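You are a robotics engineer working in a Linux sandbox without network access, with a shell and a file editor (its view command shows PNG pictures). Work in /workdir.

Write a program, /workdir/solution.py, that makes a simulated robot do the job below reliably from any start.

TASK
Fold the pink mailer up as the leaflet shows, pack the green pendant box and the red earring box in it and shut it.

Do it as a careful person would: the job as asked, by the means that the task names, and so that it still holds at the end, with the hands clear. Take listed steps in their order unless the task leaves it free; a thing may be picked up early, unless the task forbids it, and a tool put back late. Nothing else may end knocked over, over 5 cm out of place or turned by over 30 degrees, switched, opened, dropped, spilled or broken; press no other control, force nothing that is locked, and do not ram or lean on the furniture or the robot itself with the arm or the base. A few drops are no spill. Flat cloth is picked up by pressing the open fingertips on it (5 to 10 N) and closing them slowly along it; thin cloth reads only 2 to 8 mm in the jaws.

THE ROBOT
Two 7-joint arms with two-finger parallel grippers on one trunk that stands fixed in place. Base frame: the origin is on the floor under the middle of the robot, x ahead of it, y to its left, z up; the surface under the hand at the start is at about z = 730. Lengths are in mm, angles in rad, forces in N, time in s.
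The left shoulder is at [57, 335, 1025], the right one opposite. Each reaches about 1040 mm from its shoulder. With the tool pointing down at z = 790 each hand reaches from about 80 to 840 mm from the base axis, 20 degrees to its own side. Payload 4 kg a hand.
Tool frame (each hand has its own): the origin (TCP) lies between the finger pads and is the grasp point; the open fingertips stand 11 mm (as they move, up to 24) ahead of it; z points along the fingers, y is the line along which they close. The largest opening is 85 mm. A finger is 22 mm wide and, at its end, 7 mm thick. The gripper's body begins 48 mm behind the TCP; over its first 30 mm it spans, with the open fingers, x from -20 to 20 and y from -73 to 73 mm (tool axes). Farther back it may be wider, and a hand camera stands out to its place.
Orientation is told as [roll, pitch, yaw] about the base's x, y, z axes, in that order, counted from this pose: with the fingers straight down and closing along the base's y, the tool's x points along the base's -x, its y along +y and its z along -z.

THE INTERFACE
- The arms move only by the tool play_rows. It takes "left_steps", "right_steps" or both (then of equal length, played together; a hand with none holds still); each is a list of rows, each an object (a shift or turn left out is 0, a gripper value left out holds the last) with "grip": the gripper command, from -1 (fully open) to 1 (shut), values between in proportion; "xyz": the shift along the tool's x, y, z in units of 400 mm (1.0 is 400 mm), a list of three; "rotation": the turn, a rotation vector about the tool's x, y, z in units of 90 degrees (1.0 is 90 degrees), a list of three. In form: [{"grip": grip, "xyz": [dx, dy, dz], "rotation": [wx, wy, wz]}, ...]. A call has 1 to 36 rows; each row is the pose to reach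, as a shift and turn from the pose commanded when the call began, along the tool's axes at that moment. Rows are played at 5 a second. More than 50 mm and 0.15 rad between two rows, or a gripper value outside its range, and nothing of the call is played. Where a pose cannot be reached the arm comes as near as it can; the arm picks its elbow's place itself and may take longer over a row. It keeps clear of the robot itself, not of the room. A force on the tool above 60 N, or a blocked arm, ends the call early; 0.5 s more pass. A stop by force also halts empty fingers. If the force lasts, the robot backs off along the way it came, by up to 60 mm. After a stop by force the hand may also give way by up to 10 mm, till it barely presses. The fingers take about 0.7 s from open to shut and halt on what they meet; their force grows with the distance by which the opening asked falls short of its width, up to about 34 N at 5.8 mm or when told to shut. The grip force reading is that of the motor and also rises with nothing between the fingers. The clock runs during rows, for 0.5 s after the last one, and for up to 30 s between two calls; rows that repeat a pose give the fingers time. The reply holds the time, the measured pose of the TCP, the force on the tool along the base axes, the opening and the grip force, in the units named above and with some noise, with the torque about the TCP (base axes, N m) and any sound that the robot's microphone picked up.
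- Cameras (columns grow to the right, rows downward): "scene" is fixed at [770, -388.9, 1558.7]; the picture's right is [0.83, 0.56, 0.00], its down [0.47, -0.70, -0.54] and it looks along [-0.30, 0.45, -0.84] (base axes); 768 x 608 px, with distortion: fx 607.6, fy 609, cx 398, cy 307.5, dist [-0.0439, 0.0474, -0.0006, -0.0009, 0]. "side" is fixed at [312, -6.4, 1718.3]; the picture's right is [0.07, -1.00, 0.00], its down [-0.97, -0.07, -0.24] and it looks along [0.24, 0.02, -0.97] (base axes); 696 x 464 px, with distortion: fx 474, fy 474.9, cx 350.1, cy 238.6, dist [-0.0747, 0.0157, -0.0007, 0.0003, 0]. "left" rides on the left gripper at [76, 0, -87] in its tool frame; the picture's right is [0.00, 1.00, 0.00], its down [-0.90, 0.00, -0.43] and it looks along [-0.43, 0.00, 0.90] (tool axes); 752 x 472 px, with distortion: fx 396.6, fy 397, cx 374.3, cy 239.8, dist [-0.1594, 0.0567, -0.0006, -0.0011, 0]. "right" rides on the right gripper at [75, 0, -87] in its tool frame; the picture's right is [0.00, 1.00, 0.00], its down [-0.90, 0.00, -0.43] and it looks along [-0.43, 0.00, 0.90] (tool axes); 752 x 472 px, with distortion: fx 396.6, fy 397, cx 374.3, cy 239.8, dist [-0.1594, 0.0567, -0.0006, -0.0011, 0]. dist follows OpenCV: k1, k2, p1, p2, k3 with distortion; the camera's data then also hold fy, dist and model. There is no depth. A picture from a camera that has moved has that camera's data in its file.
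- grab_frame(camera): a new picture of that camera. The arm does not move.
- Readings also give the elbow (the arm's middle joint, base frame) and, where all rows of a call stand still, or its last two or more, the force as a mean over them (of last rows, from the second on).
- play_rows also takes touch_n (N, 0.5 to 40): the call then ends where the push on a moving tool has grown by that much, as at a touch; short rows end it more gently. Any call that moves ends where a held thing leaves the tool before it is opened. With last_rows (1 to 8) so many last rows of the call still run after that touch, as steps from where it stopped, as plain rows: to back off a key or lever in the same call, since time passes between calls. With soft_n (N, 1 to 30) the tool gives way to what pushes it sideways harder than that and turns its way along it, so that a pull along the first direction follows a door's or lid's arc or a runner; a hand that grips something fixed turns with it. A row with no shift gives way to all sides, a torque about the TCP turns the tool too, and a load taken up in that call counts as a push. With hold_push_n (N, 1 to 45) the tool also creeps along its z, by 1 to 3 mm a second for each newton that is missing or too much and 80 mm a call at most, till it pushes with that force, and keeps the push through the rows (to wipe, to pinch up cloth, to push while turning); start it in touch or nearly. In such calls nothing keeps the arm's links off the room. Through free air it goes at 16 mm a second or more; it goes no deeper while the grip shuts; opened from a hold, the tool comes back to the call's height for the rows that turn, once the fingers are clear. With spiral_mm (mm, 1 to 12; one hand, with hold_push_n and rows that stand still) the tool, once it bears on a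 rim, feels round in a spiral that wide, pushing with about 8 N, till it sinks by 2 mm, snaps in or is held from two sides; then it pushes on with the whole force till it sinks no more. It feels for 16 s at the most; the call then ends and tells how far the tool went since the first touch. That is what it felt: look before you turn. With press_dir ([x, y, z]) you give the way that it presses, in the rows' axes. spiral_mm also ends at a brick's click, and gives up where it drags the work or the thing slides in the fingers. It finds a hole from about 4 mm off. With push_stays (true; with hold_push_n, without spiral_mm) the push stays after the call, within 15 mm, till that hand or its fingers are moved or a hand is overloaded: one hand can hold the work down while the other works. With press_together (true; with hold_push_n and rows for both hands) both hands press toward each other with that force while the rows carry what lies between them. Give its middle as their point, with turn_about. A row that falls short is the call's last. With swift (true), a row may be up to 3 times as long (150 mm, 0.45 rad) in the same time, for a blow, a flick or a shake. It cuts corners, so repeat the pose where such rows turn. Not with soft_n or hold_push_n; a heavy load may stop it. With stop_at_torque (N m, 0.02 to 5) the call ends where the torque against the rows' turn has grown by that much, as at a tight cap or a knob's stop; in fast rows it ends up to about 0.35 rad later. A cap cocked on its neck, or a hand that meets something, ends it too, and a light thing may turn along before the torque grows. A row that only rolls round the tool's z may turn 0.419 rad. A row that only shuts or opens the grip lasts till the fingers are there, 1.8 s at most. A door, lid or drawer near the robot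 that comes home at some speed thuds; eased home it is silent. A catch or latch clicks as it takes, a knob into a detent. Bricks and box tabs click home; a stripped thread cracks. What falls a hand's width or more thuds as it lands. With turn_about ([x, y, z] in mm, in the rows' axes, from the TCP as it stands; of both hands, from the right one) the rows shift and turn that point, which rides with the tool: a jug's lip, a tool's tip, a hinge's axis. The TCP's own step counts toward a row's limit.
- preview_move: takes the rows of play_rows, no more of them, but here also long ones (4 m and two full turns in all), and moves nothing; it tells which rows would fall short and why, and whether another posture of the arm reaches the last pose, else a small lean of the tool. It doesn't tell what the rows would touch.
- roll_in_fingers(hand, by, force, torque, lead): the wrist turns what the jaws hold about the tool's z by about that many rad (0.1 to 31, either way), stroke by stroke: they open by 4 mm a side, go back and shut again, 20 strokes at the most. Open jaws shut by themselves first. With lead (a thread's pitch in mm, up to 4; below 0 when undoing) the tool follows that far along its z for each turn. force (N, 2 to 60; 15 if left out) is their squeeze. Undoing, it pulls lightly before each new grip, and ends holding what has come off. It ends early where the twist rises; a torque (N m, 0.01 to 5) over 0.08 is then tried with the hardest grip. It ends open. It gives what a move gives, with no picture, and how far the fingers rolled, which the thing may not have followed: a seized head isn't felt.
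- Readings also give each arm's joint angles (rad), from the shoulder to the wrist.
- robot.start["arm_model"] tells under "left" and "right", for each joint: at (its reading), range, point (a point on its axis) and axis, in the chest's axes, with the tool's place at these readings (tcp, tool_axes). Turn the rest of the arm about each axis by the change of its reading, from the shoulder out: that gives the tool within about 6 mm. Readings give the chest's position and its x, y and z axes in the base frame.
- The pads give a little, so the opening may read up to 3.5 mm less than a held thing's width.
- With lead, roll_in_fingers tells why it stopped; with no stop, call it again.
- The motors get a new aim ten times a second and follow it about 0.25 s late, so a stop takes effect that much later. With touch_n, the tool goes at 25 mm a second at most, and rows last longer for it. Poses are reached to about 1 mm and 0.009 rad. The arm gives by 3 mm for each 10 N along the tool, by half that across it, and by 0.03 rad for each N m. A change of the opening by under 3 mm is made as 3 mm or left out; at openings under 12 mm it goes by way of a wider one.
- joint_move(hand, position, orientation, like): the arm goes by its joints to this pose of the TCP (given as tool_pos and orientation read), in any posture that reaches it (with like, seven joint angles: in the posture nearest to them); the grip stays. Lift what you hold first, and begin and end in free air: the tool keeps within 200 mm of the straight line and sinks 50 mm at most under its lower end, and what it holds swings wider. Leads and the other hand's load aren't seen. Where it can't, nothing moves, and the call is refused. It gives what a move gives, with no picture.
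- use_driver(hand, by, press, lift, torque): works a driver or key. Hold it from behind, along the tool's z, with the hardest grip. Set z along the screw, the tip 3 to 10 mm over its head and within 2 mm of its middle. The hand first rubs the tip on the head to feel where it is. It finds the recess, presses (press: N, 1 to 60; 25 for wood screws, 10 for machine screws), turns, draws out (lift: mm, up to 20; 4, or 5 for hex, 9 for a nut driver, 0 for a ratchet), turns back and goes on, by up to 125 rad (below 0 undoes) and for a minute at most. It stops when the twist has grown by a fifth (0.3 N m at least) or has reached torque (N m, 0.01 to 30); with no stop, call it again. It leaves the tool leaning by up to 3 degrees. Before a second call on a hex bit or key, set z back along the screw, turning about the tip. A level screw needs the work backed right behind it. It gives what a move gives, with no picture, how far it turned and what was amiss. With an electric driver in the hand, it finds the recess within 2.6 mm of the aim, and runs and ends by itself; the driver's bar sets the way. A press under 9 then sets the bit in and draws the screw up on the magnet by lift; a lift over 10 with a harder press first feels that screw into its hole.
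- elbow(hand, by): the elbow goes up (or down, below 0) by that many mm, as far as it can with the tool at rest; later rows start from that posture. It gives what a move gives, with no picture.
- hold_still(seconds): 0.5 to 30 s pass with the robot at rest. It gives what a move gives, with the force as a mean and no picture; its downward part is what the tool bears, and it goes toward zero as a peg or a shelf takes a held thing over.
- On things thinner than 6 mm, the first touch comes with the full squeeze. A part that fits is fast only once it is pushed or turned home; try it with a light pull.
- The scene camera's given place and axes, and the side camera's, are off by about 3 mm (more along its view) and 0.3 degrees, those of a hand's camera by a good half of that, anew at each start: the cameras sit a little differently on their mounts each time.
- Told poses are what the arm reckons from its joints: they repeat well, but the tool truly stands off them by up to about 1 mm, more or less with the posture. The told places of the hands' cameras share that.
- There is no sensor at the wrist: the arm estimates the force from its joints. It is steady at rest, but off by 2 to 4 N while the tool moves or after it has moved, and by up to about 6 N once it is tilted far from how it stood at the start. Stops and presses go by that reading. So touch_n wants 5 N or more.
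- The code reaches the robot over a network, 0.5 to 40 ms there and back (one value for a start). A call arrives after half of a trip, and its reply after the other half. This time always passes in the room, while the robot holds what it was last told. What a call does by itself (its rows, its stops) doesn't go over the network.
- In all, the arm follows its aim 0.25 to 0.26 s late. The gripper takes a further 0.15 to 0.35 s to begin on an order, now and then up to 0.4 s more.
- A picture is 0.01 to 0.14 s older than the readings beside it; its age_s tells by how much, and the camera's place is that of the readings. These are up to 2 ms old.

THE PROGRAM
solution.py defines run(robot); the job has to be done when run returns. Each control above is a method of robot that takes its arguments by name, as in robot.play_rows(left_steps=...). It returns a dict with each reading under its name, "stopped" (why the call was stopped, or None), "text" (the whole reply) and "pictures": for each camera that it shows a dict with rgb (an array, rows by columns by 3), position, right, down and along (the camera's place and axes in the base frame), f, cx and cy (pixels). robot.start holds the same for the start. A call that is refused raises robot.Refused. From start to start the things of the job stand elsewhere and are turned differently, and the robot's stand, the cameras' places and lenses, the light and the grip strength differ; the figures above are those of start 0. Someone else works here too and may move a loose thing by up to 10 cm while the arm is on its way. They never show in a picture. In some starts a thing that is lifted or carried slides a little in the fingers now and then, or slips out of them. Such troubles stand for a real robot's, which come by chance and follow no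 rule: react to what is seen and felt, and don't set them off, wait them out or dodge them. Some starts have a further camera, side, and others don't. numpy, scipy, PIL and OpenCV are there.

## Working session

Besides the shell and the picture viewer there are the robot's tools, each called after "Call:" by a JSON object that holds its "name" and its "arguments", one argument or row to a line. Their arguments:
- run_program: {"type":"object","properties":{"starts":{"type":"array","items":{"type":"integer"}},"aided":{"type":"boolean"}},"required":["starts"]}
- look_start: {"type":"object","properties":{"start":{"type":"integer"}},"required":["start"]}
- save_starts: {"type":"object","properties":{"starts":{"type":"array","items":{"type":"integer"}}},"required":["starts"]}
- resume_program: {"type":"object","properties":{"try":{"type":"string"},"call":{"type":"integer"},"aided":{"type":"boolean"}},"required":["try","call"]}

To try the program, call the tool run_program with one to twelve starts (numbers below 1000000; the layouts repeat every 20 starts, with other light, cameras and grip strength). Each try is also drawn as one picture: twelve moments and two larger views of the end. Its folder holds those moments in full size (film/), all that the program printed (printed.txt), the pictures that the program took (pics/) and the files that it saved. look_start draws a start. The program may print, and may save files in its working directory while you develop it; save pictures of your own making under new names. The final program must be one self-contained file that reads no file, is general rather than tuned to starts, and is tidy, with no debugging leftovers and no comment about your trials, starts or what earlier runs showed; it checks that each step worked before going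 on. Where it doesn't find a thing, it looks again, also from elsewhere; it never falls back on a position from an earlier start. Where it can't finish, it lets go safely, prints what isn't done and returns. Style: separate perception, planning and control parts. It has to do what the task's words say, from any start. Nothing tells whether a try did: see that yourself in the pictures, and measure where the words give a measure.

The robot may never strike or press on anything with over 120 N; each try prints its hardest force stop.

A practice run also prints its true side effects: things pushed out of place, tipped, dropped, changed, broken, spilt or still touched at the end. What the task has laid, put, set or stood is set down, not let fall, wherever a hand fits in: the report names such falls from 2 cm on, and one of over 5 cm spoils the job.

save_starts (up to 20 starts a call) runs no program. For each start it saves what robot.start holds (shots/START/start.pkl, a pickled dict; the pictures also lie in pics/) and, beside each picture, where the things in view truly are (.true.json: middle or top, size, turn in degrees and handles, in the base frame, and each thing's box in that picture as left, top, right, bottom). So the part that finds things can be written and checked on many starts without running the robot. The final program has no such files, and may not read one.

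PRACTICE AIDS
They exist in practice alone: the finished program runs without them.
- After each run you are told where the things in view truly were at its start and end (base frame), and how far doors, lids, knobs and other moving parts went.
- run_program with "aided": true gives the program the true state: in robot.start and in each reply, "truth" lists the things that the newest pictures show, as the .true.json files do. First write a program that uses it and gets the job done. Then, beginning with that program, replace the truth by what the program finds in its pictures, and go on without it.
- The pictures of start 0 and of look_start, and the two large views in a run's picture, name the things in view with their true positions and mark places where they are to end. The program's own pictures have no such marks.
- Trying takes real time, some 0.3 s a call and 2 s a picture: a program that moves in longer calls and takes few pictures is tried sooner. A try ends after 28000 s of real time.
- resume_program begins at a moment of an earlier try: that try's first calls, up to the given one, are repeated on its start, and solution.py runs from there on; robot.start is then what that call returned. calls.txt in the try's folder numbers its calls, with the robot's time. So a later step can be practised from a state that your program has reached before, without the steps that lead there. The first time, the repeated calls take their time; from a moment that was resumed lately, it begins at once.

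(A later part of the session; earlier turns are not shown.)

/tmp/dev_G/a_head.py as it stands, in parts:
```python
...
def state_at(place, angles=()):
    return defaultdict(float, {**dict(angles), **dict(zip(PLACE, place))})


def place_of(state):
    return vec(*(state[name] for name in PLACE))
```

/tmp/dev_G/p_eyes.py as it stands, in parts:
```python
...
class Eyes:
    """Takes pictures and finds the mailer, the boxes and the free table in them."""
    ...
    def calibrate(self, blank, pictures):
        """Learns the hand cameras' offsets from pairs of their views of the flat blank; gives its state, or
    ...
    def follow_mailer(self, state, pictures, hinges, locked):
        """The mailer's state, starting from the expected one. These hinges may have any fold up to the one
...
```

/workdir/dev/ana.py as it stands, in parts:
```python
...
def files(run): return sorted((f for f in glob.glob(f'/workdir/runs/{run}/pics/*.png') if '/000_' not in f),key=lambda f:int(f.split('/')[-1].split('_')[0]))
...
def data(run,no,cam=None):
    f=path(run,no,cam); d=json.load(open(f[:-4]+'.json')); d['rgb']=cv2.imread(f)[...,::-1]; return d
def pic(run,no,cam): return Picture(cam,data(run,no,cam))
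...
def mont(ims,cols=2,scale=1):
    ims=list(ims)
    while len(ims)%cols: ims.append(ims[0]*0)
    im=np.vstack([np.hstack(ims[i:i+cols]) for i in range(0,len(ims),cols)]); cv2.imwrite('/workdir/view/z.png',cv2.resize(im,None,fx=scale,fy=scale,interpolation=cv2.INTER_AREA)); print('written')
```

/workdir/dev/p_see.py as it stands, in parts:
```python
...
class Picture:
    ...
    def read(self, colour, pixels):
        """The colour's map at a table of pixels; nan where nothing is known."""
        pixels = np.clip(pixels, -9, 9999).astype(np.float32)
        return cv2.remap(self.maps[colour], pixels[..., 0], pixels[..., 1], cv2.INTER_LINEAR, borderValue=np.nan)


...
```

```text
truly, parts that move: pink mailer right lid wing turns from 90 (shut) to 0 (open) degrees: 0 at the start, -0.3 to 159.8 on the way, 92.8 at the end; pink mailer left wall top turns from 90 (shut) to 0 (open) degrees: 0 at the start, -4.4 to 96.1 on the way, 92.5 at the end; pink mailer left back ear turns from 90 (shut) to 0 (open) degrees: 0 at the start, -27.8 to 146.1 on the way, 89.5 at the end; pink mailer left inner wall turns from 90 (shut) to 0 (open) degrees: 0 at the start, 0 to 110.1 on the way, 86.9 at the end; pink mailer left outer wall turns from 90 (shut) to 0 (open) degrees: -0 at the start, -0.1 to 90.4 on the way, 89.6 at the end; pink mailer left lid wing turns from 90 (shut) to 0 (open) degrees: 0 at the start, 0 to 156.4 on the way, 91.1 at the end; pink mailer tuck flap turns from 90 (shut) to 0 (open) degrees: -0 at the start, -0 to 124.4 on the way, 88.3 at the end; pink mailer left front ear turns from 90 (shut) to 0 (open) degrees: -0 at the start, -37 to 155.4 on the way, 89.5 at the end
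The mailer is folded, packed and shut.

start 258: the program ran to its end; ended at 683 s after 338 calls; force stops 0; side effects: none; picture: runs/064_start258/film.png
truly, at the start (base frame, mm): pink mailer middle [426.0, 125.0, 731.0], turned -84.0 degrees; green pendant box middle [702.0, -120.0, 740.0], turned -113.0 degrees; pink mailer inside top [430.0, 125.0, 733.0], turned -84.0 degrees; red earring box middle [562.0, -76.0, 741.0], turned -82.0 degrees; folded teal t-shirt middle [515.0, -251.0, 760.0], turned -89.0 degrees; folded teal t-shirt middle [523.0, -248.0, 740.0], turned -91.0 degrees; pink mailer right inner wall middle [445.0, -61.0, 731.0], turned to 0.0 degrees (shut 90.0, open 0.0); pink mailer right wall top middle [442.0, -26.0, 731.0], turned to 0.0 degrees (shut 90.0, open 0.0); pink mailer left back ear middle [499.0, 237.0, 731.0], turned to 0.0 degrees (shut 90.0, open 0.0); pink mailer right back ear middle [521.0, 31.0, 731.0], turned to 0.0 degrees (shut 90.0, open 0.0); pink mailer right outer wall middle [438.0, 10.0, 731.0], turned to -0.0 degrees (shut 90.0, open 0.0); pink mailer left lid wing middle [586.0, 238.0, 731.0], turned to 0.0 degrees (shut 90.0, open 0.0); pink mailer left wall top middle [410.0, 276.0, 731.0], turned to 0.0 degrees (shut 90.0, open 0.0); pink mailer left inner wall middle [406.0, 311.0, 731.0], turned to 0.0 degrees (shut 90.0, open 0.0); pink mailer left outer wall middle [414.0, 240.0, 731.0], turned to -0.0 degrees (shut 90.0, open 0.0); pink mailer right lid wing middle [606.0, 48.0, 731.0], turned to 0.0 degrees (shut 90.0, open 0.0)
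truly, at the end (base frame, mm): pink mailer middle [392.0, 117.0, 731.0], turned -89.0 degrees; green pendant box middle [393.0, 154.0, 743.0], turned -89.0 degrees; pink mailer inside top [396.0, 117.0, 733.0], turned -89.0 degrees; red earring box middle [395.0, 80.0, 744.0], turned -89.0 degrees; pink mailer right wall top middle [393.0, 37.0, 796.0], turned to 93.0 degrees (shut 90.0, open 0.0); pink mailer right outer wall middle [393.0, 34.0, 764.0], turned to 89.6 degrees (shut 90.0, open 0.0); pink mailer left wall top middle [392.0, 197.0, 796.0], turned to 92.8 degrees (shut 90.0, open 0.0); pink mailer right front ear middle [363.0, 37.0, 763.0], turned to 89.5 degrees (shut 90.0, open 0.0); pink mailer right lid wing middle [395.0, 46.0, 770.0], turned to 91.4 degrees (shut 90.0, open 0.0); pink mailer right inner wall middle [393.0, 41.0, 764.0], turned to 86.4 degrees (shut 90.0, open 0.0); pink mailer right back ear middle [423.0, 37.0, 762.0], turned to 89.5 degrees (shut 90.0, open 0.0); pink mailer left front ear middle [361.0, 197.0, 763.0], turned to 89.5 degrees (shut 90.0, open 0.0); pink mailer left outer wall middle [391.0, 201.0, 764.0], turned to 89.6 degrees (shut 90.0, open 0.0); pink mailer left inner wall middle [392.0, 193.0, 764.0], turned to 86.6 degrees (shut 90.0, open 0.0); pink mailer left lid wing middle [393.0, 188.0, 770.0], turned to 92.4 degrees (shut 90.0, open 0.0); pink mailer left back ear middle [421.0, 198.0, 762.0], turned to 89.5 degrees (shut 90.0, open 0.0)
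truly, parts that move: pink mailer right inner wall turns from 90 (shut) to 0 (open) degrees: 0 at the start, 0 to 108.6 on the way, 86.4 at the end; pink mailer right wall top turns from 90 (shut) to 0 (open) degrees: 0 at the start, -5.4 to 99.2 on the way, 93 at the end; pink mailer left back ear turns from 90 (shut) to 0 (open) degrees: 0 at the start, -27.8 to 150.8 on the way, 89.5 at the end; pink mailer right back ear turns from 90 (shut) to 0 (open) degrees: 0 at the start, -27.8 to 152.5 on the way, 89.5 at the end; pink mailer right outer wall turns from 90 (shut) to 0 (open) degrees: -0 at the start, -0.1 to 90.4 on the way, 89.6 at the end; pink mailer left lid wing turns from 90 (shut) to 0 (open) degrees: 0 at the start, 0 to 158.4 on the way, 92.4 at the end; pink mailer left wall top turns from 90 (shut) to 0 (open) degrees: 0 at the start, -4.9 to 98.2 on the way, 92.8 at the end; pink mailer left inner wall turns from 90 (shut) to 0 (open) degrees: 0 at the start, 0 to 109.4 on the way, 86.6 at the end
The mailer is folded, packed and shut.

start 259: the program ran to its end; ended at 793 s after 403 calls; force stops 0; side effects: none; picture: runs/064_start259/film.png
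truly, at the start (base frame, mm): pink mailer middle [361.0, 264.0, 731.0], turned -111.0 degrees; green pendant box middle [603.0, 29.0, 740.0], turned -83.0 degrees; pink mailer inside top [365.0, 262.0, 733.0], turned -111.0 degrees; red earring box middle [494.0, 23.0, 741.0], turned -90.0 degrees; pink flannel middle [609.0, -423.0, 749.0], its own corners [[602.0, -442.0, 731.0], [640.0, -512.0, 731.0], [664.0, -470.0, 749.0], [532.0, -362.0, 731.0]], 23% lying open; blue t-shirt middle [587.0, 652.0, 757.0], its own corners (two of the hem, then the upper outer ends) [[636.0, 707.0, 769.0], [638.0, 556.0, 736.0], [492.0, 637.0, 735.0], [619.0, 726.0, 761.0]], the middle of its top edge [633.0, 718.0, 736.0], 25% lying open; yellow duster middle [370.0, -438.0, 742.0], its own corners [[471.0, -392.0, 739.0], [443.0, -459.0, 737.0], [286.0, -507.0, 731.0], [272.0, -371.0, 731.0]], 40% lying open; shirt tray middle [490.0, 644.0, 750.0], turned -90.0 degrees; purple t-shirt middle [396.0, 635.0, 754.0], its own corners (two of the hem, then the upper outer ends) [[352.0, 657.0, 735.0], [384.0, 653.0, 736.0], [334.0, 666.0, 737.0], [426.0, 582.0, 735.0]], the middle of its top edge [403.0, 704.0, 736.0], 28% lying open; pink mailer left inner wall middle [427.0, 439.0, 731.0], turned to 0.0 degrees (shut 90.0, open 0.0); pink mailer left wall top middle [415.0, 406.0, 731.0], turned to 0.0 degrees (shut 90.0, open 0.0); pink mailer left outer wall middle [402.0, 372.0, 731.0], turned to -0.0 degrees (shut 90.0, open 0.0); pink mailer left back ear middle [477.0, 331.0, 731.0], turned to 0.0 degrees (shut 90.0, open 0.0); pink mailer left front ear middle [318.0, 391.0, 731.0], turned to -0.0 degrees (shut 90.0, open 0.0); pink mailer left lid wing middle [555.0,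 293.0, 731.0], turned to 0.0 degrees (shut 90.0, open 0.0); twelve millimetre punch middle [554.0, 883.0, 765.0], turned -90.0 degrees
truly, at the end (base frame, mm): pink mailer middle [411.0, 205.0, 731.0], turned -91.0 degrees; green pendant box middle [413.0, 240.0, 743.0], turned -91.0 degrees; pink mailer inside top [415.0, 205.0, 733.0], turned -91.0 degrees; red earring box middle [412.0, 168.0, 744.0], turned -92.0 degrees; pink mailer right wall top middle [410.0, 125.0, 796.0], turned to 91.2 degrees (shut 90.0, open 0.0); pink mailer right outer wall middle [410.0, 121.0, 764.0], turned to 89.6 degrees (shut 90.0, open 0.0); pink mailer left wall top middle [413.0, 285.0, 796.0], turned to 92.7 degrees (shut 90.0, open 0.0); pink mailer right lid wing middle [411.0, 133.0, 770.0], turned to 91.2 degrees (shut 90.0, open 0.0); pink mailer right inner wall middle [410.0, 129.0, 764.0], turned to 88.2 degrees (shut 90.0, open 0.0); pink mailer right front ear middle [379.0, 125.0, 763.0], turned to 89.5 degrees (shut 90.0, open 0.0); pink mailer right back ear middle [439.0, 124.0, 762.0], turned to 89.5 degrees (shut 90.0, open 0.0); pink mailer left front ear middle [382.0, 286.0, 763.0], turned to 89.5 degrees (shut 90.0, open 0.0); pink mailer left outer wall middle [413.0, 288.0, 764.0], turned to 89.6 degrees (shut 90.0, open 0.0); pink mailer left inner wall middle [413.0, 281.0, 764.0], turned to 86.6 degrees (shut 90.0, open 0.0); pink mailer left lid wing middle [414.0, 275.0, 770.0], turned to 93.4 degrees (shut 90.0, open 0.0); folded teal t-shirt middle [465.0, -151.0, 760.0], turned -89.0 degrees
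truly, parts that move: pink mailer left inner wall turns from 90 (shut) to 0 (open) degrees: 0 at the start, 0 to 110.7 on the way, 86.6 at the end; pink mailer left wall top turns from 90 (shut) to 0 (open) degrees: 0 at the start, -4.7 to 98.5 on the way, 92.7 at the end; pink mailer left outer wall turns from 90 (shut) to 0 (open) degrees: -0 at the start, -0 to 90.4 on the way, 89.6 at the end; pink mailer left back ear turns from 90 (shut) to 0 (open) degrees: 0 at the start, -27.8 to 141.6 on the way, 89.5 at the end; pink mailer left front ear turns from 90 (shut) to 0 (open) degrees: -0 at the start, -38.3 to 161.8 on the way, 89.5 at the end; pink mailer left lid wing turns from 90 (shut) to 0 (open) degrees: 0 at the start, 0 to 160 on the way, 93.4 at the end; pink mailer right back ear turns from 90 (shut) to 0 (open) degrees: 0 at the start, -27.8 to 149.9 on the way, 89.5 at the end; pink mailer right outer wall turns from 90 (shut) to 0 (open) degrees: -0 at the start, -0.1 to 90.4 on the way, 89.6 at the end
The mailer is folded, packed and shut.
```

View /workdir/runs/064_start243/film.png

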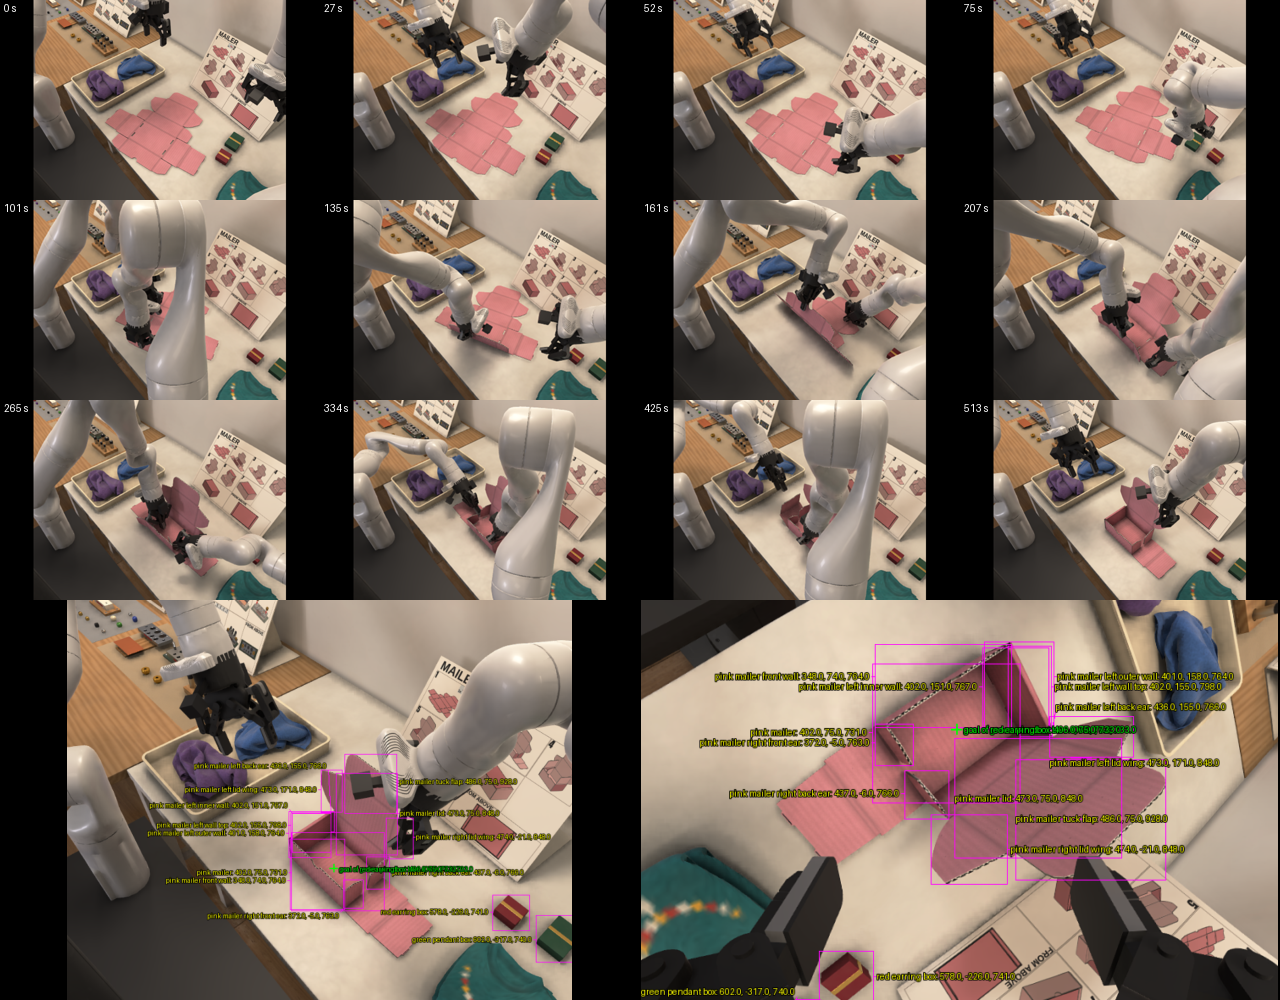

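```bash
cd /workdir; mkdir -p /tmp/dev_H; cp dev/{a_head,p_see,p_eyes,b_pose,c_plan,d_ctl,e_steps}.py solution.py /tmp/dev_H/; awk '$1>=165{printf "%s %s %s;", $1,$2,substr($4,1,4)}' runs/064_start243/calls.txt; echo; sed -n '90,140p' dev/dev_log.py; ls dev/x*.py; grep -n "def rolling_way" -A22 dev/c_plan.py; grep -n "def side_squeeze" -A8 dev/c_plan.py; grep -n "def strip_press" -A6 dev/c_plan.py;  grep -n "def wall_hold" -A6 dev/c_plan.py
```

```text
165 303.6 grab;166 305.7 play;167 311.8 play;168 317.3 hold;169 318.8 play;170 319.9 play;171 321.8 play;172 327.3 play;173 332.8 hold;174 334.3 play;175 335.4 play;176 337.4 play;177 339.9 play;178 341.8 play;179 343.3 play;180 345.2 play;181 350.8 play;182 350.8 grab;183 350.8 grab;184 356.8 play;185 356.8 grab;186 356.8 grab;187 358.6 play;188 359.9 play;189 360.9 play;190 361.8 play;191 361.8 grab;192 361.8 grab;193 364.2 play;194 368.3 play;195 369.2 play;196 370.4 play;197 374.1 play;198 379.8 play;199 383.3 hold;200 386.2 play;201 390.1 play;202 392.2 play;203 394.1 play;204 397.5 play;205 403.1 hold;206 405.0 play;207 408.9 play;208 410.0 play;209 416.3 play;210 416.4 grab;211 416.4 grab;212 422.1 play;213 422.1 grab;214 422.2 grab;215 425.4 play;216 425.4 grab;217 425.4 grab;218 426.9 play;219 432.8 play;220 433.7 play;221 435.2 play;222 437.5 play;223 439.2 play;224 440.5 play;225 442.7 play;226 447.9 play;227 447.9 grab;228 447.9 grab;229 453.5 play;230 453.5 grab;231 453.5 grab;232 457.2 play;233 457.2 grab;234 457.2 grab;235 458.7 play;236 464.2 play;237 465.7 play;238 468.0 play;239 469.9 play;240 471.3 play;241 473.4 play;242 478.6 play;243 478.6 grab;244 478.6 grab;245 484.2 play;246 484.2 grab;247 484.2 grab;248 487.7 play;249 487.8 grab;250 487.8 grab;251 489.2 play;252 494.7 play;253 496.3 play;254 498.6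 play;255 500.5 play;256 501.8 play;257 503.9 play;258 509.1 play;259 509.2 grab;260 509.2 grab;261 510.5 play;262 511.6 play;263 512.3 play;264 513.4 play;
        log('  BOX', box.name[:3], None if e is None else fmt(e, 1))
        if s.help and (e is None or np.abs(e[:2]).max() > 6 or abs(e[2]) > 10) and False and box.name in s.spy.truth and 'lid' not in where() and 'wing' not in where():
            return T
        return got
class DevJob(Job):
    def perform(s, step):
        log('=====', step.name); Job.perform(s, step); print(f'ok {step.name} #{s.eyes.spy.n}') if VERBOSE else 0
    def survey(s):
        Job.survey(s); log('A', s.flat_place, 'B', s.folding_place); cv2.imwrite('clutter.png', cv2.resize((255 - s.clutter[::-1] * 255.).astype(np.uint8), None, fx=2, fy=2, interpolation=0))
        pickle.dump((s.clutter, s.flat_place, s.folding_place, dict(s.eyes.offsets)), open('survey.pkl', 'wb'))
HELP, VERBOSE, RESUME = False, False, None
def run(robot):
    spy = Spy(robot); job = DevJob(Hands(spy), DevEyes(spy))
    try:
        if RESUME:
            job.clutter, job.flat_place, job.folding_place, off = pickle.load(open(f'/workdir/runs/{RESUME[0]}/survey.pkl', 'rb')); job.eyes.offsets.update(off); job.seated = set(RESUME[2])
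            job.eyes.take(*SIGN); job.mailer = spy.state(); job.boxes = {b: spy.place(b.name) for b in (GREEN_BOX, RED_BOX)}; job.look({}); del job.steps[:RESUME[1]]; job.survey = lambda: 0
        job.do()
    except (Trouble, Mishap) as trouble:
        job.withdraw(); print(f"Stopped: {trouble}. #{spy.n} t{spy.t:.0f}")
    else: print(f"Done #{spy.n} t{spy.t:.0f}")
    if spy.truth: job.eyes.take(*SIGN); print(' '.join(f'{ab(m)}={a:.0f}' for m, a in sorted(spy.angles().items())), fmt(spy.place()))
dev/x1.py
dev/x2.py
dev/x3.py
210:def rolling_way():
211-    """The way from outside the half-raised side until the fingers hang on both sides of it."""
212-    return [straddle(inner, outer) for inner, outer in (
213-        ((150, 88), (173, 49)), ((100, 84), (122, 44)), ((78, 92), (100, 52)), ((60, 92), (84.5, 54)),
214-        ((42, 78), (84.5, 46)), ((42, 52), (84.5, 36)), ((48, 36), (84.5, 30)), ((52, 22), (84.3, 22)),
215-        ((52, 10), (84.3, 10)))]
216-
217-
218-def side_squeeze(opening, height=10.0):
219-    """The hand round the rolled side, with its outer pad flat on the outer wall."""
220-    return Pose((84.3 - opening / 2, SIDE_Y, height), 0, (0, -3), opening, squeeze=opening < 10)
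221-
222-
223-def strip_press(height):
224-    """Shut fingers over the rolled side's top."""
225-    return Pose((77.5, SIDE_Y, height), 0, (0, -3))
226-
227-
228-def over_side():
229-    return Pose((175, SIDE_Y, 125), 0, (30, -3), 45)
230-
231-
232-def wall_hold():
218:def side_squeeze(opening, height=10.0):
219-    """The hand round the rolled side, with its outer pad flat on the outer wall."""
220-    return Pose((84.3 - opening / 2, SIDE_Y, height), 0, (0, -3), opening, squeeze=opening < 10)
221-
222-
223-def strip_press(height):
224-    """Shut fingers over the rolled side's top."""
225-    return Pose((77.5, SIDE_Y, height), 0, (0, -3))
226-
223:def strip_press(height):
224-    """Shut fingers over the rolled side's top."""
225-    return Pose((77.5, SIDE_Y, height), 0, (0, -3))
226-
227-
228-def over_side():
229-    return Pose((175, SIDE_Y, 125), 0, (30, -3), 45)
232:def wall_hold():
233-    """The hand on the upright front wall, leaning away from the other side."""
234-    return Pose((36, -WALL_HINGE, 34), -270, (15, 0), CARD, squeeze=True)
235-
236-
237-def box_grip(box, lean):
238-    """The hand round a box, in the box's own frame."""
```

```bash
cd /workdir/dev; cat > /tmp/t.py <<'E'
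import glob,re
for f in sorted(glob.glob('/workdir/runs/0[56]*/log.txt')):
    ang={}; out=[]; step=None; goes=0
    L=open(f).read().split('\n'); row={}
    for l in L:
        if l.startswith('====='):
            step=l[6:]; row[step]=[ang.get('back'),ang.get('front'),0]
        for k,v in re.findall(r' (\w+)=(-?\d+)(?= |$)',l if l.startswith('#') else ''): ang[k]=int(v)
        if 'LOOK err' in l and step: row[step][2]+=1
    ks=['folding the right ears in','folding the left ears in','raising the left side','rolling the left side into its slots','raising the right side','rolling the right side into its slots']
    if all(k in row for k in ks[:4]): print(f.split('/')[-2].replace('_start','_'),' '.join('%s/%s%s'%(row[k][0],row[k][1],'*'*(row[k][2]-1)) for k in ks if k in row))
E
python3 /tmp/t.py | awk '{print}' | column -c 200 | head -50; grep -n "def squaring_way" -A10 c_plan.py; grep -n "def floor_hold_way" -A8 c_plan.py; grep -n "def backstop" -A6 c_plan.py; cat x2.py | head -30
```

```text
172:def squaring_way():
173-    """The way under the wing to the end of the back wall, which is pushed upright."""
174-    return [Pose((x, y, z), 0, (48, 14)) for x, y, z in ((155, 94, 30), (70, 94, 40), (70, 61, 40))]
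175-
176-
177-def ear_way(way_in, last):
178-    """The way round the hinge of the front (way_in 1) or the back (-1) ear."""
179-    way = []
180-    for angle in np.linspace(-50, last, 13):
181-        x, y = vec(80, -56) + 33 * vec(cos(angle), sin(angle))
182-        x, y = vec(x, y) + np.hypot(7 * sin(angle), 12 * cos(angle)) * vec(sin(angle), -cos(angle))
167:def floor_hold_way():
168-    """The way of shut fingers onto the floor. They lean away from the other side and keep off the lid."""
169-    return [Pose((34, y, z), -270, (17, -1)) for y, z in ((-24, OVER_WALLS), (-24, 40), (-7, 4))]
170-
171-
172-def squaring_way():
173-    """The way under the wing to the end of the back wall, which is pushed upright."""
174-    return [Pose((x, y, z), 0, (48, 14)) for x, y, z in ((155, 94, 30), (70, 94, 40), (70, 61, 40))]
175-
314:def backstop():
315-    """Shut fingers against the back wall."""
316-    return Pose((0, 66, 36), -180, (35, 28))
317-
318-
319-def lid_straddle(lid, flap, beyond=36.0):
320-    """The hand with its front pad's end on the flap. Once the lid is low the other one bears on it."""


SH={11:(298,423),0:None}
def run(robot):
    spy = Spy(robot); job = DevJob(Hands(spy), DevEyes(spy)); H=job.hands
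    job.survey()
    for h in SIGN: H.unwind(h)
    t=spy.truth['folded teal t-shirt']; box=GREEN_BOX
    import pickle; S=pickle.load(open('/workdir/dev/shirts.pkl','rb')); sx,sy=min(S if isinstance(S,list) else S.values(),key=lambda s:np.hypot(s[0]+t['centre'][1],s[1]-t['centre'][0]))
    job.turn_to({LEFT: job.waiting_pose(LEFT), RIGHT: job.at(RIGHT, aside(), (*job.place[:2], 0))})
    H.move(RIGHT, job.corridor(job.box_lookout(box),150), job.box_lookout(box)); job.has_stayed(box)
    for goal in (vec(sx-133+50,sy+246-40),vec(sx-133+27,sy+246+70)):
        p=job.boxes[box]; top=box_drag(box,p); H.move(RIGHT, top.backed(90), top, pace=20); H.press(RIGHT,12); H.drag(RIGHT,*(goal-p[:2])); H.ease(RIGHT)
        job.boxes[box]=vec(*goal,p[2]); H.move(RIGHT,H.aim[RIGHT].backed(90),job.box_lookout(box)); job.has_stayed(box); print('dragged',p.round(),goal,job.boxes[box].round())
    for box in (GREEN_BOX,RED_BOX):
        try: job.park(box); print('parked',job.boxes[box])
        except Mishap as m: job.recover('x',m)
        job.look({})bash: column: command not found
```

```bash
cd /workdir/dev; cat > /tmp/t.py <<'E'
exec(open('/workdir/dev/ana.py').read())
R='064_start243'; fs=files(R)
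print([(i+1,f.split('/')[-1][:-4]) for i,f in enumerate(fs)][40:])
E
python3 /tmp/t.py
```

```text
[(41, '170_left'), (42, '171_right'), (43, '187_left'), (44, '188_right'), (45, '191_left'), (46, '192_right'), (47, '197_left'), (48, '198_right'), (49, '217_left'), (50, '218_right'), (51, '221_left'), (52, '222_right'), (53, '227_left'), (54, '228_right'), (55, '248_left'), (56, '249_right'), (57, '251_left'), (58, '252_right'), (59, '255_left'), (60, '256_right'), (61, '267_left'), (62, '268_right'), (63, '270_left'), (64, '271_right'), (65, '273_left'), (66, '274_right'), (67, '284_left'), (68, '285_right'), (69, '287_left'), (70, '288_right'), (71, '290_left'), (72, '291_right'), (73, '301_left'), (74, '302_right')]
```

```bash
cd /workdir/dev; cat > walls.py <<'E'
import glob,re,sys
from collections import Counter
C=[Counter() for _ in range(6)]; odd=[]
for f in sorted(glob.glob(f'/workdir/runs/{sys.argv[1]}*/log.txt')):
    ang={}; step=None; row={}
    for l in open(f).read().split('\n'):
        if l.startswith('====='): step=l[6:]; row[step]=[ang.get('back'),ang.get('front'),0]
        for k,v in re.findall(r' (\w+)=(-?\d+)(?= |$)',l if l.startswith('#') else ''): ang[k]=int(v)
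        if 'LOOK err' in l and step: row[step][2]+=1
    ks=['folding the right ears in','folding the left ears in','raising the left side','rolling the left side into its slots','raising the right side','rolling the right side into its slots']
    if all(k in row for k in ks[:4]):
        for c,k in zip(C,ks):
            if k in row: c[row[k][0]]+=1
        if row[ks[3]][2]>1 or row[ks[3]][0]<84 or row.get(ks[5],[0,0,0])[2]>1: odd.append(f.split('/')[-2]+' '+' '.join('%s/%s%s'%(row[k][0],row[k][1],'*'*(row[k][2]-1)) for k in ks if k in row))
for c,k in zip(C,ks): print(k,sorted(c.items()))
print('\n'.join(odd))
E
python3 walls.py '0[56]'; cat > /tmp/t.py <<'E'
exec(open('/workdir/dev/ana.py').read())
R='064_start243'; ims=[]
for no in (43,44,49,50,55,56):
    im=np.ascontiguousarray(data(R,no)['rgb'][...,::-1])[20:340,170:620].copy(); cv2.putText(im,f'{no}',(5,20),0,.6,(0,0,255),2); ims.append(im)
mont(ims,2,1.2)
E
python3 /tmp/t.py
```

```text
writtenTraceback (most recent call last):
  File "/workdir/dev/walls.py", line 14, in <module>
    if row[ks[3]][2]>1 or row[ks[3]][0]<84 or row.get(ks[5],[0,0,0])[2]>1: odd.append(f.split('/')[-2]+' '+' '.join('%s/%s%s'%(row[k][0],row[k][1],'*'*(row[k][2]-1)) for k in ks if k in row))
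                          ^^^^^^^^^^^^^^^^
TypeError: '<' not supported between instances of 'NoneType' and 'int'
```

View /workdir/view/z.png

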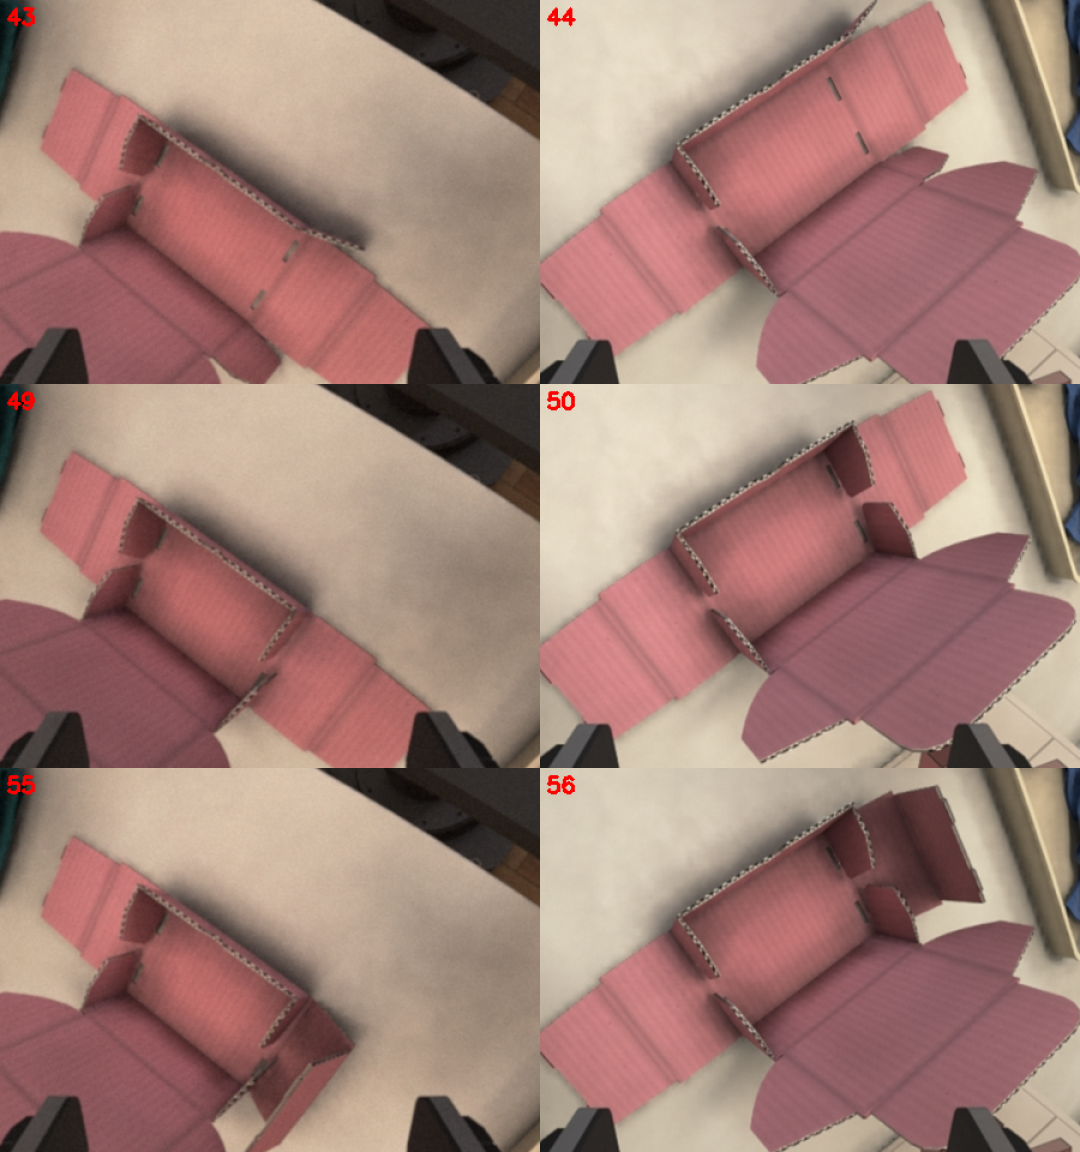

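```bash
cd /workdir/dev; sed -i "s/if all(k in row for k in ks\[:4\]):/if all(k in row and row[k][0] is not None for k in ks[:4]):/" walls.py; python3 walls.py '0[56]'; cat > /tmp/t.py <<'E'
exec(open('/workdir/dev/ana.py').read())
R='064_start243'
class Rb: start={'pictures':{}}
e=Eyes(Rb); P=[pic(R,n,c) for n,c in ((1,'left'),(2,'right'),(3,'left'),(4,'right'))]
g=e.calibrate(state_at((-101,339,15)),P); print(place_of(g))
S=state_at((-75,402,0),{'front wall':86,'back wall':80,'right front ear':88,'right back ear':88,'left front ear':-14,'left back ear':-14})
for no,ch in ((43,{}),(49,{'left front ear':88,'left back ear':88}),(55,{'left outer wall':40,'left strip':52,'left inner wall':14}),(61,{'left outer wall':90,'left strip':75,'left inner wall':100}),(67,{}),(73,{})):
    S.update(ch); S=e.follow_mailer(S,[pic(R,no,'left'),pic(R,no+1,'right')],{'back wall':100,'front wall':100,**{k:120 for k in ch}},{})
    print(no,place_of(S).round(1),{k:round(S[k],1) for k in ('back wall','front wall','lid','left back ear','left front ear','left outer wall','left strip')})
E
python3 /tmp/t.py
```

```text
folding the right ears in [(85, 17), (86, 25), (87, 1)]
folding the left ears in [(74, 3), (75, 1), (76, 4), (77, 7), (78, 17), (79, 7), (80, 3), (81, 1)]
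raising the left side [(85, 1), (86, 35), (87, 7)]
rolling the left side into its slots [(82, 2), (83, 3), (84, 11), (85, 5), (86, 20), (87, 2)]
raising the right side [(86, 1), (87, 6), (88, 36)]
rolling the right side into its slots [(87, 2), (88, 41)]
050_start21 85/88 78/80 86/80 86/80* 88/90 88/88
050_start23 85/89 77/81 86/81 83/81 88/90 88/88*
050_start24 86/89 76/78 86/78 84/80* 88/90 88/88
050_start26 85/89 78/81 86/81 84/81* 88/90 88/88
050_start30 85/88 78/80 86/78 84/78* 88/90 88/88
054_start40 86/89 78/80 86/80 82/80* 88/90 88/88
054_start42 85/89 77/80 86/80 83/80* 88/89 88/88*
054_start47 86/88 78/78 86/78 84/78* 88/90 88/88
054_start54 86/88 78/79 87/79 85/79* 87/90 88/88
054_start56 85/89 78/81 86/78 86/78* 88/90 88/88
054_start57 86/86 79/78 87/78 83/78* 88/90* 88/88
054_start58 86/89 74/78 86/81 86/81* 88/90 88/88
055_start56 85/89 78/79 86/79 86/79* 87/90 88/88
055_start64 85/89 77/79 86/81 86/81* 88/90 88/88
055_start66 85/88 77/80 86/80 86/80* 88/89 88/89
055_start70 86/88 78/79 87/79 84/79* 88/90 88/88
055_start72 86/90 78/80 86/80 84/80* 88/90 88/88
055_start73 85/88 78/80 86/80 86/80* 88/90 88/88
055_start79 86/88 75/80 86/80 86/82* 88/90 88/88
061_start80 85/88 79/79 86/79 86/79* 88/90 88/87
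061_start82 85/89 76/82 85/82 85/82* 88/90 88/88
061_start83 86/88 80/77 87/79 82/79* 88/90 88/88
061_start86 86/88 79/79 86/79 84/79* 88/90 88/88
061_start88 85/89 76/82 86/80 86/80* 88/90 88/88
061_start91 86/88 78/80 87/78 85/78* 88/90* 88/88
[-101.15504537  338.04081544   15.06050792]
43 [-7.390e+01  4.135e+02  2.000e-01] {'back wall': np.float64(77.1), 'front wall': np.float64(72.5), 'lid': np.float64(-0.1), 'left back ear': np.float64(-10.5), 'left front ear': np.float64(-14.1), 'left outer wall': np.float64(0.6), 'left strip': np.float64(-0.7)}
49 [-7.230e+01  4.128e+02  2.000e-01] {'back wall': np.float64(84.8), 'front wall': np.float64(95.1), 'lid': np.float64(0.2), 'left back ear': np.float64(84.0), 'left front ear': np.float64(93.3), 'left outer wall': np.float64(1.0), 'left strip': np.float64(-0.8)}
55 [-7.170e+01  4.134e+02  2.000e-01] {'back wall': np.float64(80.7), 'front wall': np.float64(82.6), 'lid': np.float64(0.4), 'left back ear': np.float64(83.4), 'left front ear': np.float64(93.6), 'left outer wall': np.float64(38.7), 'left strip': np.float64(54.1)}
61 [-7.200e+01  4.112e+02  2.000e-01] {'back wall': np.float64(80.0), 'front wall': np.float64(89.3), 'lid': np.float64(0.9), 'left back ear': np.float64(83.4), 'left front ear': np.float64(93.6), 'left outer wall': np.float64(50.6), 'left strip': np.float64(26.1)}
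67 [-7.230e+01  4.073e+02  2.000e-01] {'back wall': np.float64(80.0), 'front wall': np.float64(89.2), 'lid': np.float64(1.2), 'left back ear': np.float64(83.5), 'left front ear': np.float64(93.6), 'left outer wall': np.float64(51.2), 'left strip': np.float64(27.3)}
73 [-7.350e+01  4.003e+02  4.000e-01] {'back wall': np.float64(80.2), 'front wall': np.float64(90.5), 'lid': np.float64(1.9), 'left back ear': np.float64(83.6), 'left front ear': np.float64(93.6), 'left outer wall': np.float64(51.3), 'left strip': np.float64(27.3)}
```

```bash
cd /workdir/dev; for r in 061_start83 054_start40; do awk '/===== raising the left side/,/===== raising the right side/' ../runs/$r/log.txt | sed -E 's/\|j[-0-9,]*//g' | cut -c1-170 | grep -v CONFIRM | grep -v BOX | head -38; echo; done 2>&1 | head -76; grep -n "def side_lifting_ways" -A32 c_plan.py | head -60
```

```text
===== raising the left side
#184 t361 crease_side:1376/turn_to L[-236,-5,100|1,2,1|w0] R[35,-26,99|0,1,-1|w0] 
#187 t363 crease_side:1377/hold_down R[35,-10,6|-0,1,0|w0] 
#188 t365 crease_side:1377/press R[35,-9,6|2,-2,32|w0] 
#189 t366 crease_side:1377/press R[35,-9,6|2,-2,41|w0] 
#190 t366 crease_side:1377/press R[35,-10,6|1,-1,40|w0] 
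#193 t368 crease_side:1379/lift_edge L[-236,-6,1|-0,1,1|w0] R[35,-10,6|2,-1,42|w0] 
#194 t372 crease_side:1379/push_along L[-217,-6,40|-8,-1,6|w0] R[35,-9,6|1,-0,42|w0] LI=22 LS=15
#195 t373 crease_side:1379/push_along L[-229,-5,38|2,-1,2|w0] R[35,-9,6|1,-0,42|w0] LI=6 LS=-0
#196 t374 crease_side:1379/lift_edge L[-237,-6,0|1,-1,2|w0] R[35,-9,6|1,0,41|w0] 
#197 t378 crease_side:1379/lift_edge L[-209,-5,32|-3,-0,5|w0] R[35,-9,6|2,-0,42|w0] LI=34 LS=14
#198 t384 crease_side:1380 L[-89,-4,105|1,-1,4|w0] R[35,-9,6|1,-0,42|w0] back=84 LBE=86 LI=51 LO=68 LS=12
#199 t387 crease_side:1381/wait L[-89,-4,104|1,0,4|w0] R[35,-9,6|1,-0,42|w0] 
#200 t390 crease_side:1382 L[-215,-5,141|0,-0,1|w0] R[35,-9,6|1,-0,42|w0] LBE=82 LI=28
#201 t394 crease_side:1384 L[-140,-9,52|-1,0,2|w50] R[35,-9,6|1,-0,42|w0] LO=35 LS=1
#202 t397 crease_side:1385 L[-95,-7,69|1,1,0|w16] R[35,-9,6|1,-0,42|w0] back=82 LBE=86 LI=19 LO=75 LS=-1
#203 t398 crease_side:1386 L[-96,-8,69|-1,2,-1|w3] R[35,-9,6|1,-0,42|w0] LI=6 LO=80 LS=-6
#204 t402 crease_side:1389 L[-144,-8,24|-18,-2,17|w3] R[35,-9,6|1,0,42|w0] LBE=82 LFE=97 LO=17 LS=93
#205 t407 crease_side:1392/wait L[-144,-8,24|-16,-0,16|w3] R[35,-9,6|2,-0,42|w0] LI=3 LS=98
#206 t409 crease_side:1393 L[-124,-8,54|-0,0,2|w3] R[36,-9,6|2,0,42|w0] LFE=95 LO=50 LS=52
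#207 t413 crease_side:1394 L[-175,-8,126|0,0,-0|w45] R[35,-9,6|2,-0,43|w0] LI=14
#208 t414 crease_side:1395/ease R[35,-9,7|-1,1,2|w0] 
#209 t420 look:1165/views L[-127,-96,292|-1,-0,1|w85] R[127,-26,292|-1,-1,1|w85] LO=38
  LOOK err 0.0,-2.4,0.5 sup 0.90 LO=40/38 LI=13/14 front=88/79 0.5s
===== rolling the left side into its slots
#212 t425 roll_side:1406/turn_to L[-175,-8,125|1,-2,2|w45] R[57,-63,110|-1,2,-1|w60] 
#215 t429 roll_side:1406/pinch_front_wall R[36,-55,33|1,-0,-0|w3] front=90 @p-72,414,1
#218 t430 roll_side:1407 L[-162,-3,68|1,1,1|w45] back=80
#219 t436 roll_side:1408 L[-70,-3,11|0,-1,5|w33] LBE=90 LFE=93 LI=88 LO=89 LS=71
#220 t437 roll_side:1409 L[-80,-3,10|2,1,1|w9] LFE=90 LI=111
#221 t440 roll_side:1410 L[-80,-4,8|-4,-5,43|w9] LI=109
#222 t442 roll_side:1413 L[-82,-3,7|0,0,1|w30] 
#223 t443 roll_side:1414 L[-81,-3,85|2,0,0|w30] 
#224 t446 roll_side:1420/release_front_wall R[52,-58,95|-0,0,-2|w60]  @p-73,411,1
#225 t451 look:1165/views L[-128,-88,292|1,-0,0|w85] R[127,-24,291|-0,-1,-0|w85] 
  LOOK err 0.3,-1.5,-0.6 sup 0.91 LO=85/90 LI=-19/109 LBE=82/90 0.5s
#228 t457 roll_side:1406/turn_to L[-64,-4,99|-0,-0,1|w45] R[56,-63,111|-1,1,-1|w60] 
#231 t461 roll_side:1406/pinch_front_wall R[36,-54,34|0,1,-1|w3] 

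===== raising the left side
#151 t309 crease_side:1349/turn_to L[-234,-0,100|1,0,-0|w0] R[36,-24,100|2,0,3|w0] 
#154 t311 crease_side:1350/hold_down R[35,-7,6|2,1,1|w0] 
#155 t312 crease_side:1350/press R[36,-7,6|3,-3,33|w0] 
#156 t313 crease_side:1350/press R[36,-7,6|4,-3,42|w0] 
#157 t314 crease_side:1350/press R[36,-7,6|2,-1,43|w0] 
#160 t316 crease_side:1352/lift_edge L[-234,-1,1|1,-1,1|w0] R[36,-7,6|2,-2,42|w0] 
#161 t320 crease_side:1352/push_along L[-216,-2,39|-7,-1,3|w0] R[36,-7,6|2,-1,43|w0] LI=22 LS=15
#162 t321 crease_side:1352/push_along L[-229,-1,39|-0,-1,1|w0] R[36,-7,6|2,-1,43|w0] LI=5 LS=-0
#163 t322 crease_side:1352/lift_edge L[-234,-0,-0|-0,-0,1|w0] R[36,-7,6|2,-2,43|w0] 
#164 t326 crease_side:1352/lift_edge L[-208,0,32|-4,1,2|w0] R[36,-7,6|2,-1,43|w0] LI=35 LS=13
#165 t332 crease_side:1353 L[-88,0,104|-0,-1,2|w0] R[36,-8,6|2,-1,42|w0] back=84 LBE=86 LI=50 LO=71 LS=11
#166 t336 crease_side:1354/wait L[-88,0,103|-0,0,2|w0] R[36,-8,6|2,-1,43|w0] 
#167 t338 crease_side:1355 L[-214,0,139|1,-0,1|w0] R[36,-8,6|3,-2,43|w0] LBE=82 LI=26 LS=1
#168 t342 crease_side:1357 L[-138,-4,50|1,-1,1|w50] R[36,-8,6|2,-2,43|w0] LO=37
#169 t344 crease_side:1358 L[-94,-4,67|-1,-1,1|w14] R[36,-8,6|2,-1,42|w0] LBE=86 LI=16 LO=76 LS=-1
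#170 t350 crease_side:1359 L[-94,-4,67|-2,-2,0|w5] R[36,-8,6|2,-1,43|w0] LI=8 LO=80 LS=-4
#171 t354 crease_side:1362 L[-144,-4,24|-21,-2,17|w4] R[36,-8,6|2,-1,42|w0] LBE=82 LO=19 LS=90
#172 t359 crease_side:1365/wait L[-144,-4,24|-19,-0,16|w4] R[36,-8,5|3,-1,43|w0] LFE=95 LI=6 LS=94
#173 t361 crease_side:1366 L[-124,-4,54|-1,2,1|w3] R[36,-8,5|3,-1,43|w0] back=82 LFE=93 LO=51 LS=50
#174 t364 crease_side:1367 L[-175,-4,125|1,-1,1|w45] R[36,-8,5|3,-1,44|w0] LI=16
#175 t366 crease_side:1368/ease R[34,-8,7|2,-1,2|w0] 
#176 t372 look:1145/views L[-128,-92,292|0,-0,0|w85] R[127,-27,293|2,2,1|w85] LO=40
  LOOK err 1.5,-0.9,-0.3 sup 0.96 LO=41/40 LI=13/16 0.5s
===== rolling the left side into its slots
#179 t377 roll_side:1379/turn_to L[-173,-3,123|2,-1,1|w45] R[56,-63,111|-0,2,4|w60] 
#182 t381 roll_side:1379/pinch_front_wall R[37,-54,35|3,2,2|w3] front=90
#185 t382 roll_side:1380 L[-160,-3,68|3,-0,2|w45] 
#186 t388 roll_side:1381 L[-68,-4,18|-1,1,1|w33] back=80 LBE=92 LI=83 LO=90 LS=72 @p-60,412,0 STOP stopped in row 24 (left hand): the held thing left the tool; the comman
#187 t389 roll_side:1381 L[-68,-4,12|-3,0,6|w33] LBE=94 LI=85
#188 t390 roll_side:1382 L[-80,-4,10|-0,0,0|w9] LBE=90 LFE=90 LI=110 LS=70
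#189 t393 roll_side:1383 L[-79,-4,4|-6,-4,31|w9] LI=108 LS=72
#190 t395 roll_side:1386 L[-78,-4,7|0,1,1|w30] 
#191 t396 roll_side:1387 L[-78,-5,85|1,-1,-0|w30] back=82
#192 t399 roll_side:1399/release_front_wall R[53,-59,95|0,-0,0|w60]  @p-62,409,1
#193 t404 look:1145/views L[-126,-90,292|2,-1,1|w85] R[128,-26,291|-1,0,4|w85] 
  LOOK err 2.0,-0.8,-0.5 sup 0.92 LO=85/90 LI=-21/106 LBE=82/90 0.4s
188:def side_lifting_ways():
189-    """The ways that take up the flat side's end, that raise the whole side and that leave it."""
190-    def face(x, z):
191-        return Pose((x + HALF_FINGER, 0, z), -90)
192-    first, second = ([face(*point) for point in way] for way in edge_lifts(152, 65))
193-    arc = [face(SIDE_HINGE + 104 * cos(angle), 104 * sin(angle)) for angle in (36, 48, 60, 72, 84, 93)]
194-    return first, second, [face(183, 47)] + arc, [arc[3], face(190, 100), face(204, 140).but(lean=(15, 0))]
195-
196-
197-def strip_clamp(outer, lean, opening=CARD, out=3.0, push=0.0):
198-    """The hand over the narrow strip between the outer and the inner wall, with the outer one raised that far."""
199-    x, z = vec(SIDE_HINGE, CARD / 2) + (SIDE - push) * vec(cos(outer), sin(outer)) + out * vec(sin(lean), cos(lean))
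200-    return Pose((x, SIDE_Y, z), 0, (lean, -2), opening, squeeze=opening == CARD)
201-
202-
203-def straddle(inner, outer):
204-    """The hand with its pads' ends at these two points (x, z)."""
205-    across = vec(*inner) - vec(*outer)
206-    x, z = (vec(*inner) + vec(*outer)) / 2
207-    return Pose((x, SIDE_Y, z), 0, (np.degrees(np.arctan2(across[1], -across[0])), -3), np.linalg.norm(across))
208-
209-
210-def rolling_way():
211-    """The way from outside the half-raised side until the fingers hang on both sides of it."""
212-    return [straddle(inner, outer) for inner, outer in (
213-        ((150, 88), (173, 49)), ((100, 84), (122, 44)), ((78, 92), (100, 52)), ((60, 92), (84.5, 54)),
214-        ((42, 78), (84.5, 46)), ((42, 52), (84.5, 36)), ((48, 36), (84.5, 30)), ((52, 22), (84.3, 22)),
215-        ((52, 10), (84.3, 10)))]
216-
217-
218-def side_squeeze(opening, height=10.0):
219-    """The hand round the rolled side, with its outer pad flat on the outer wall."""
220-    return Pose((84.3 - opening / 2, SIDE_Y, height), 0, (0, -3), opening, squeeze=opening < 10)
```

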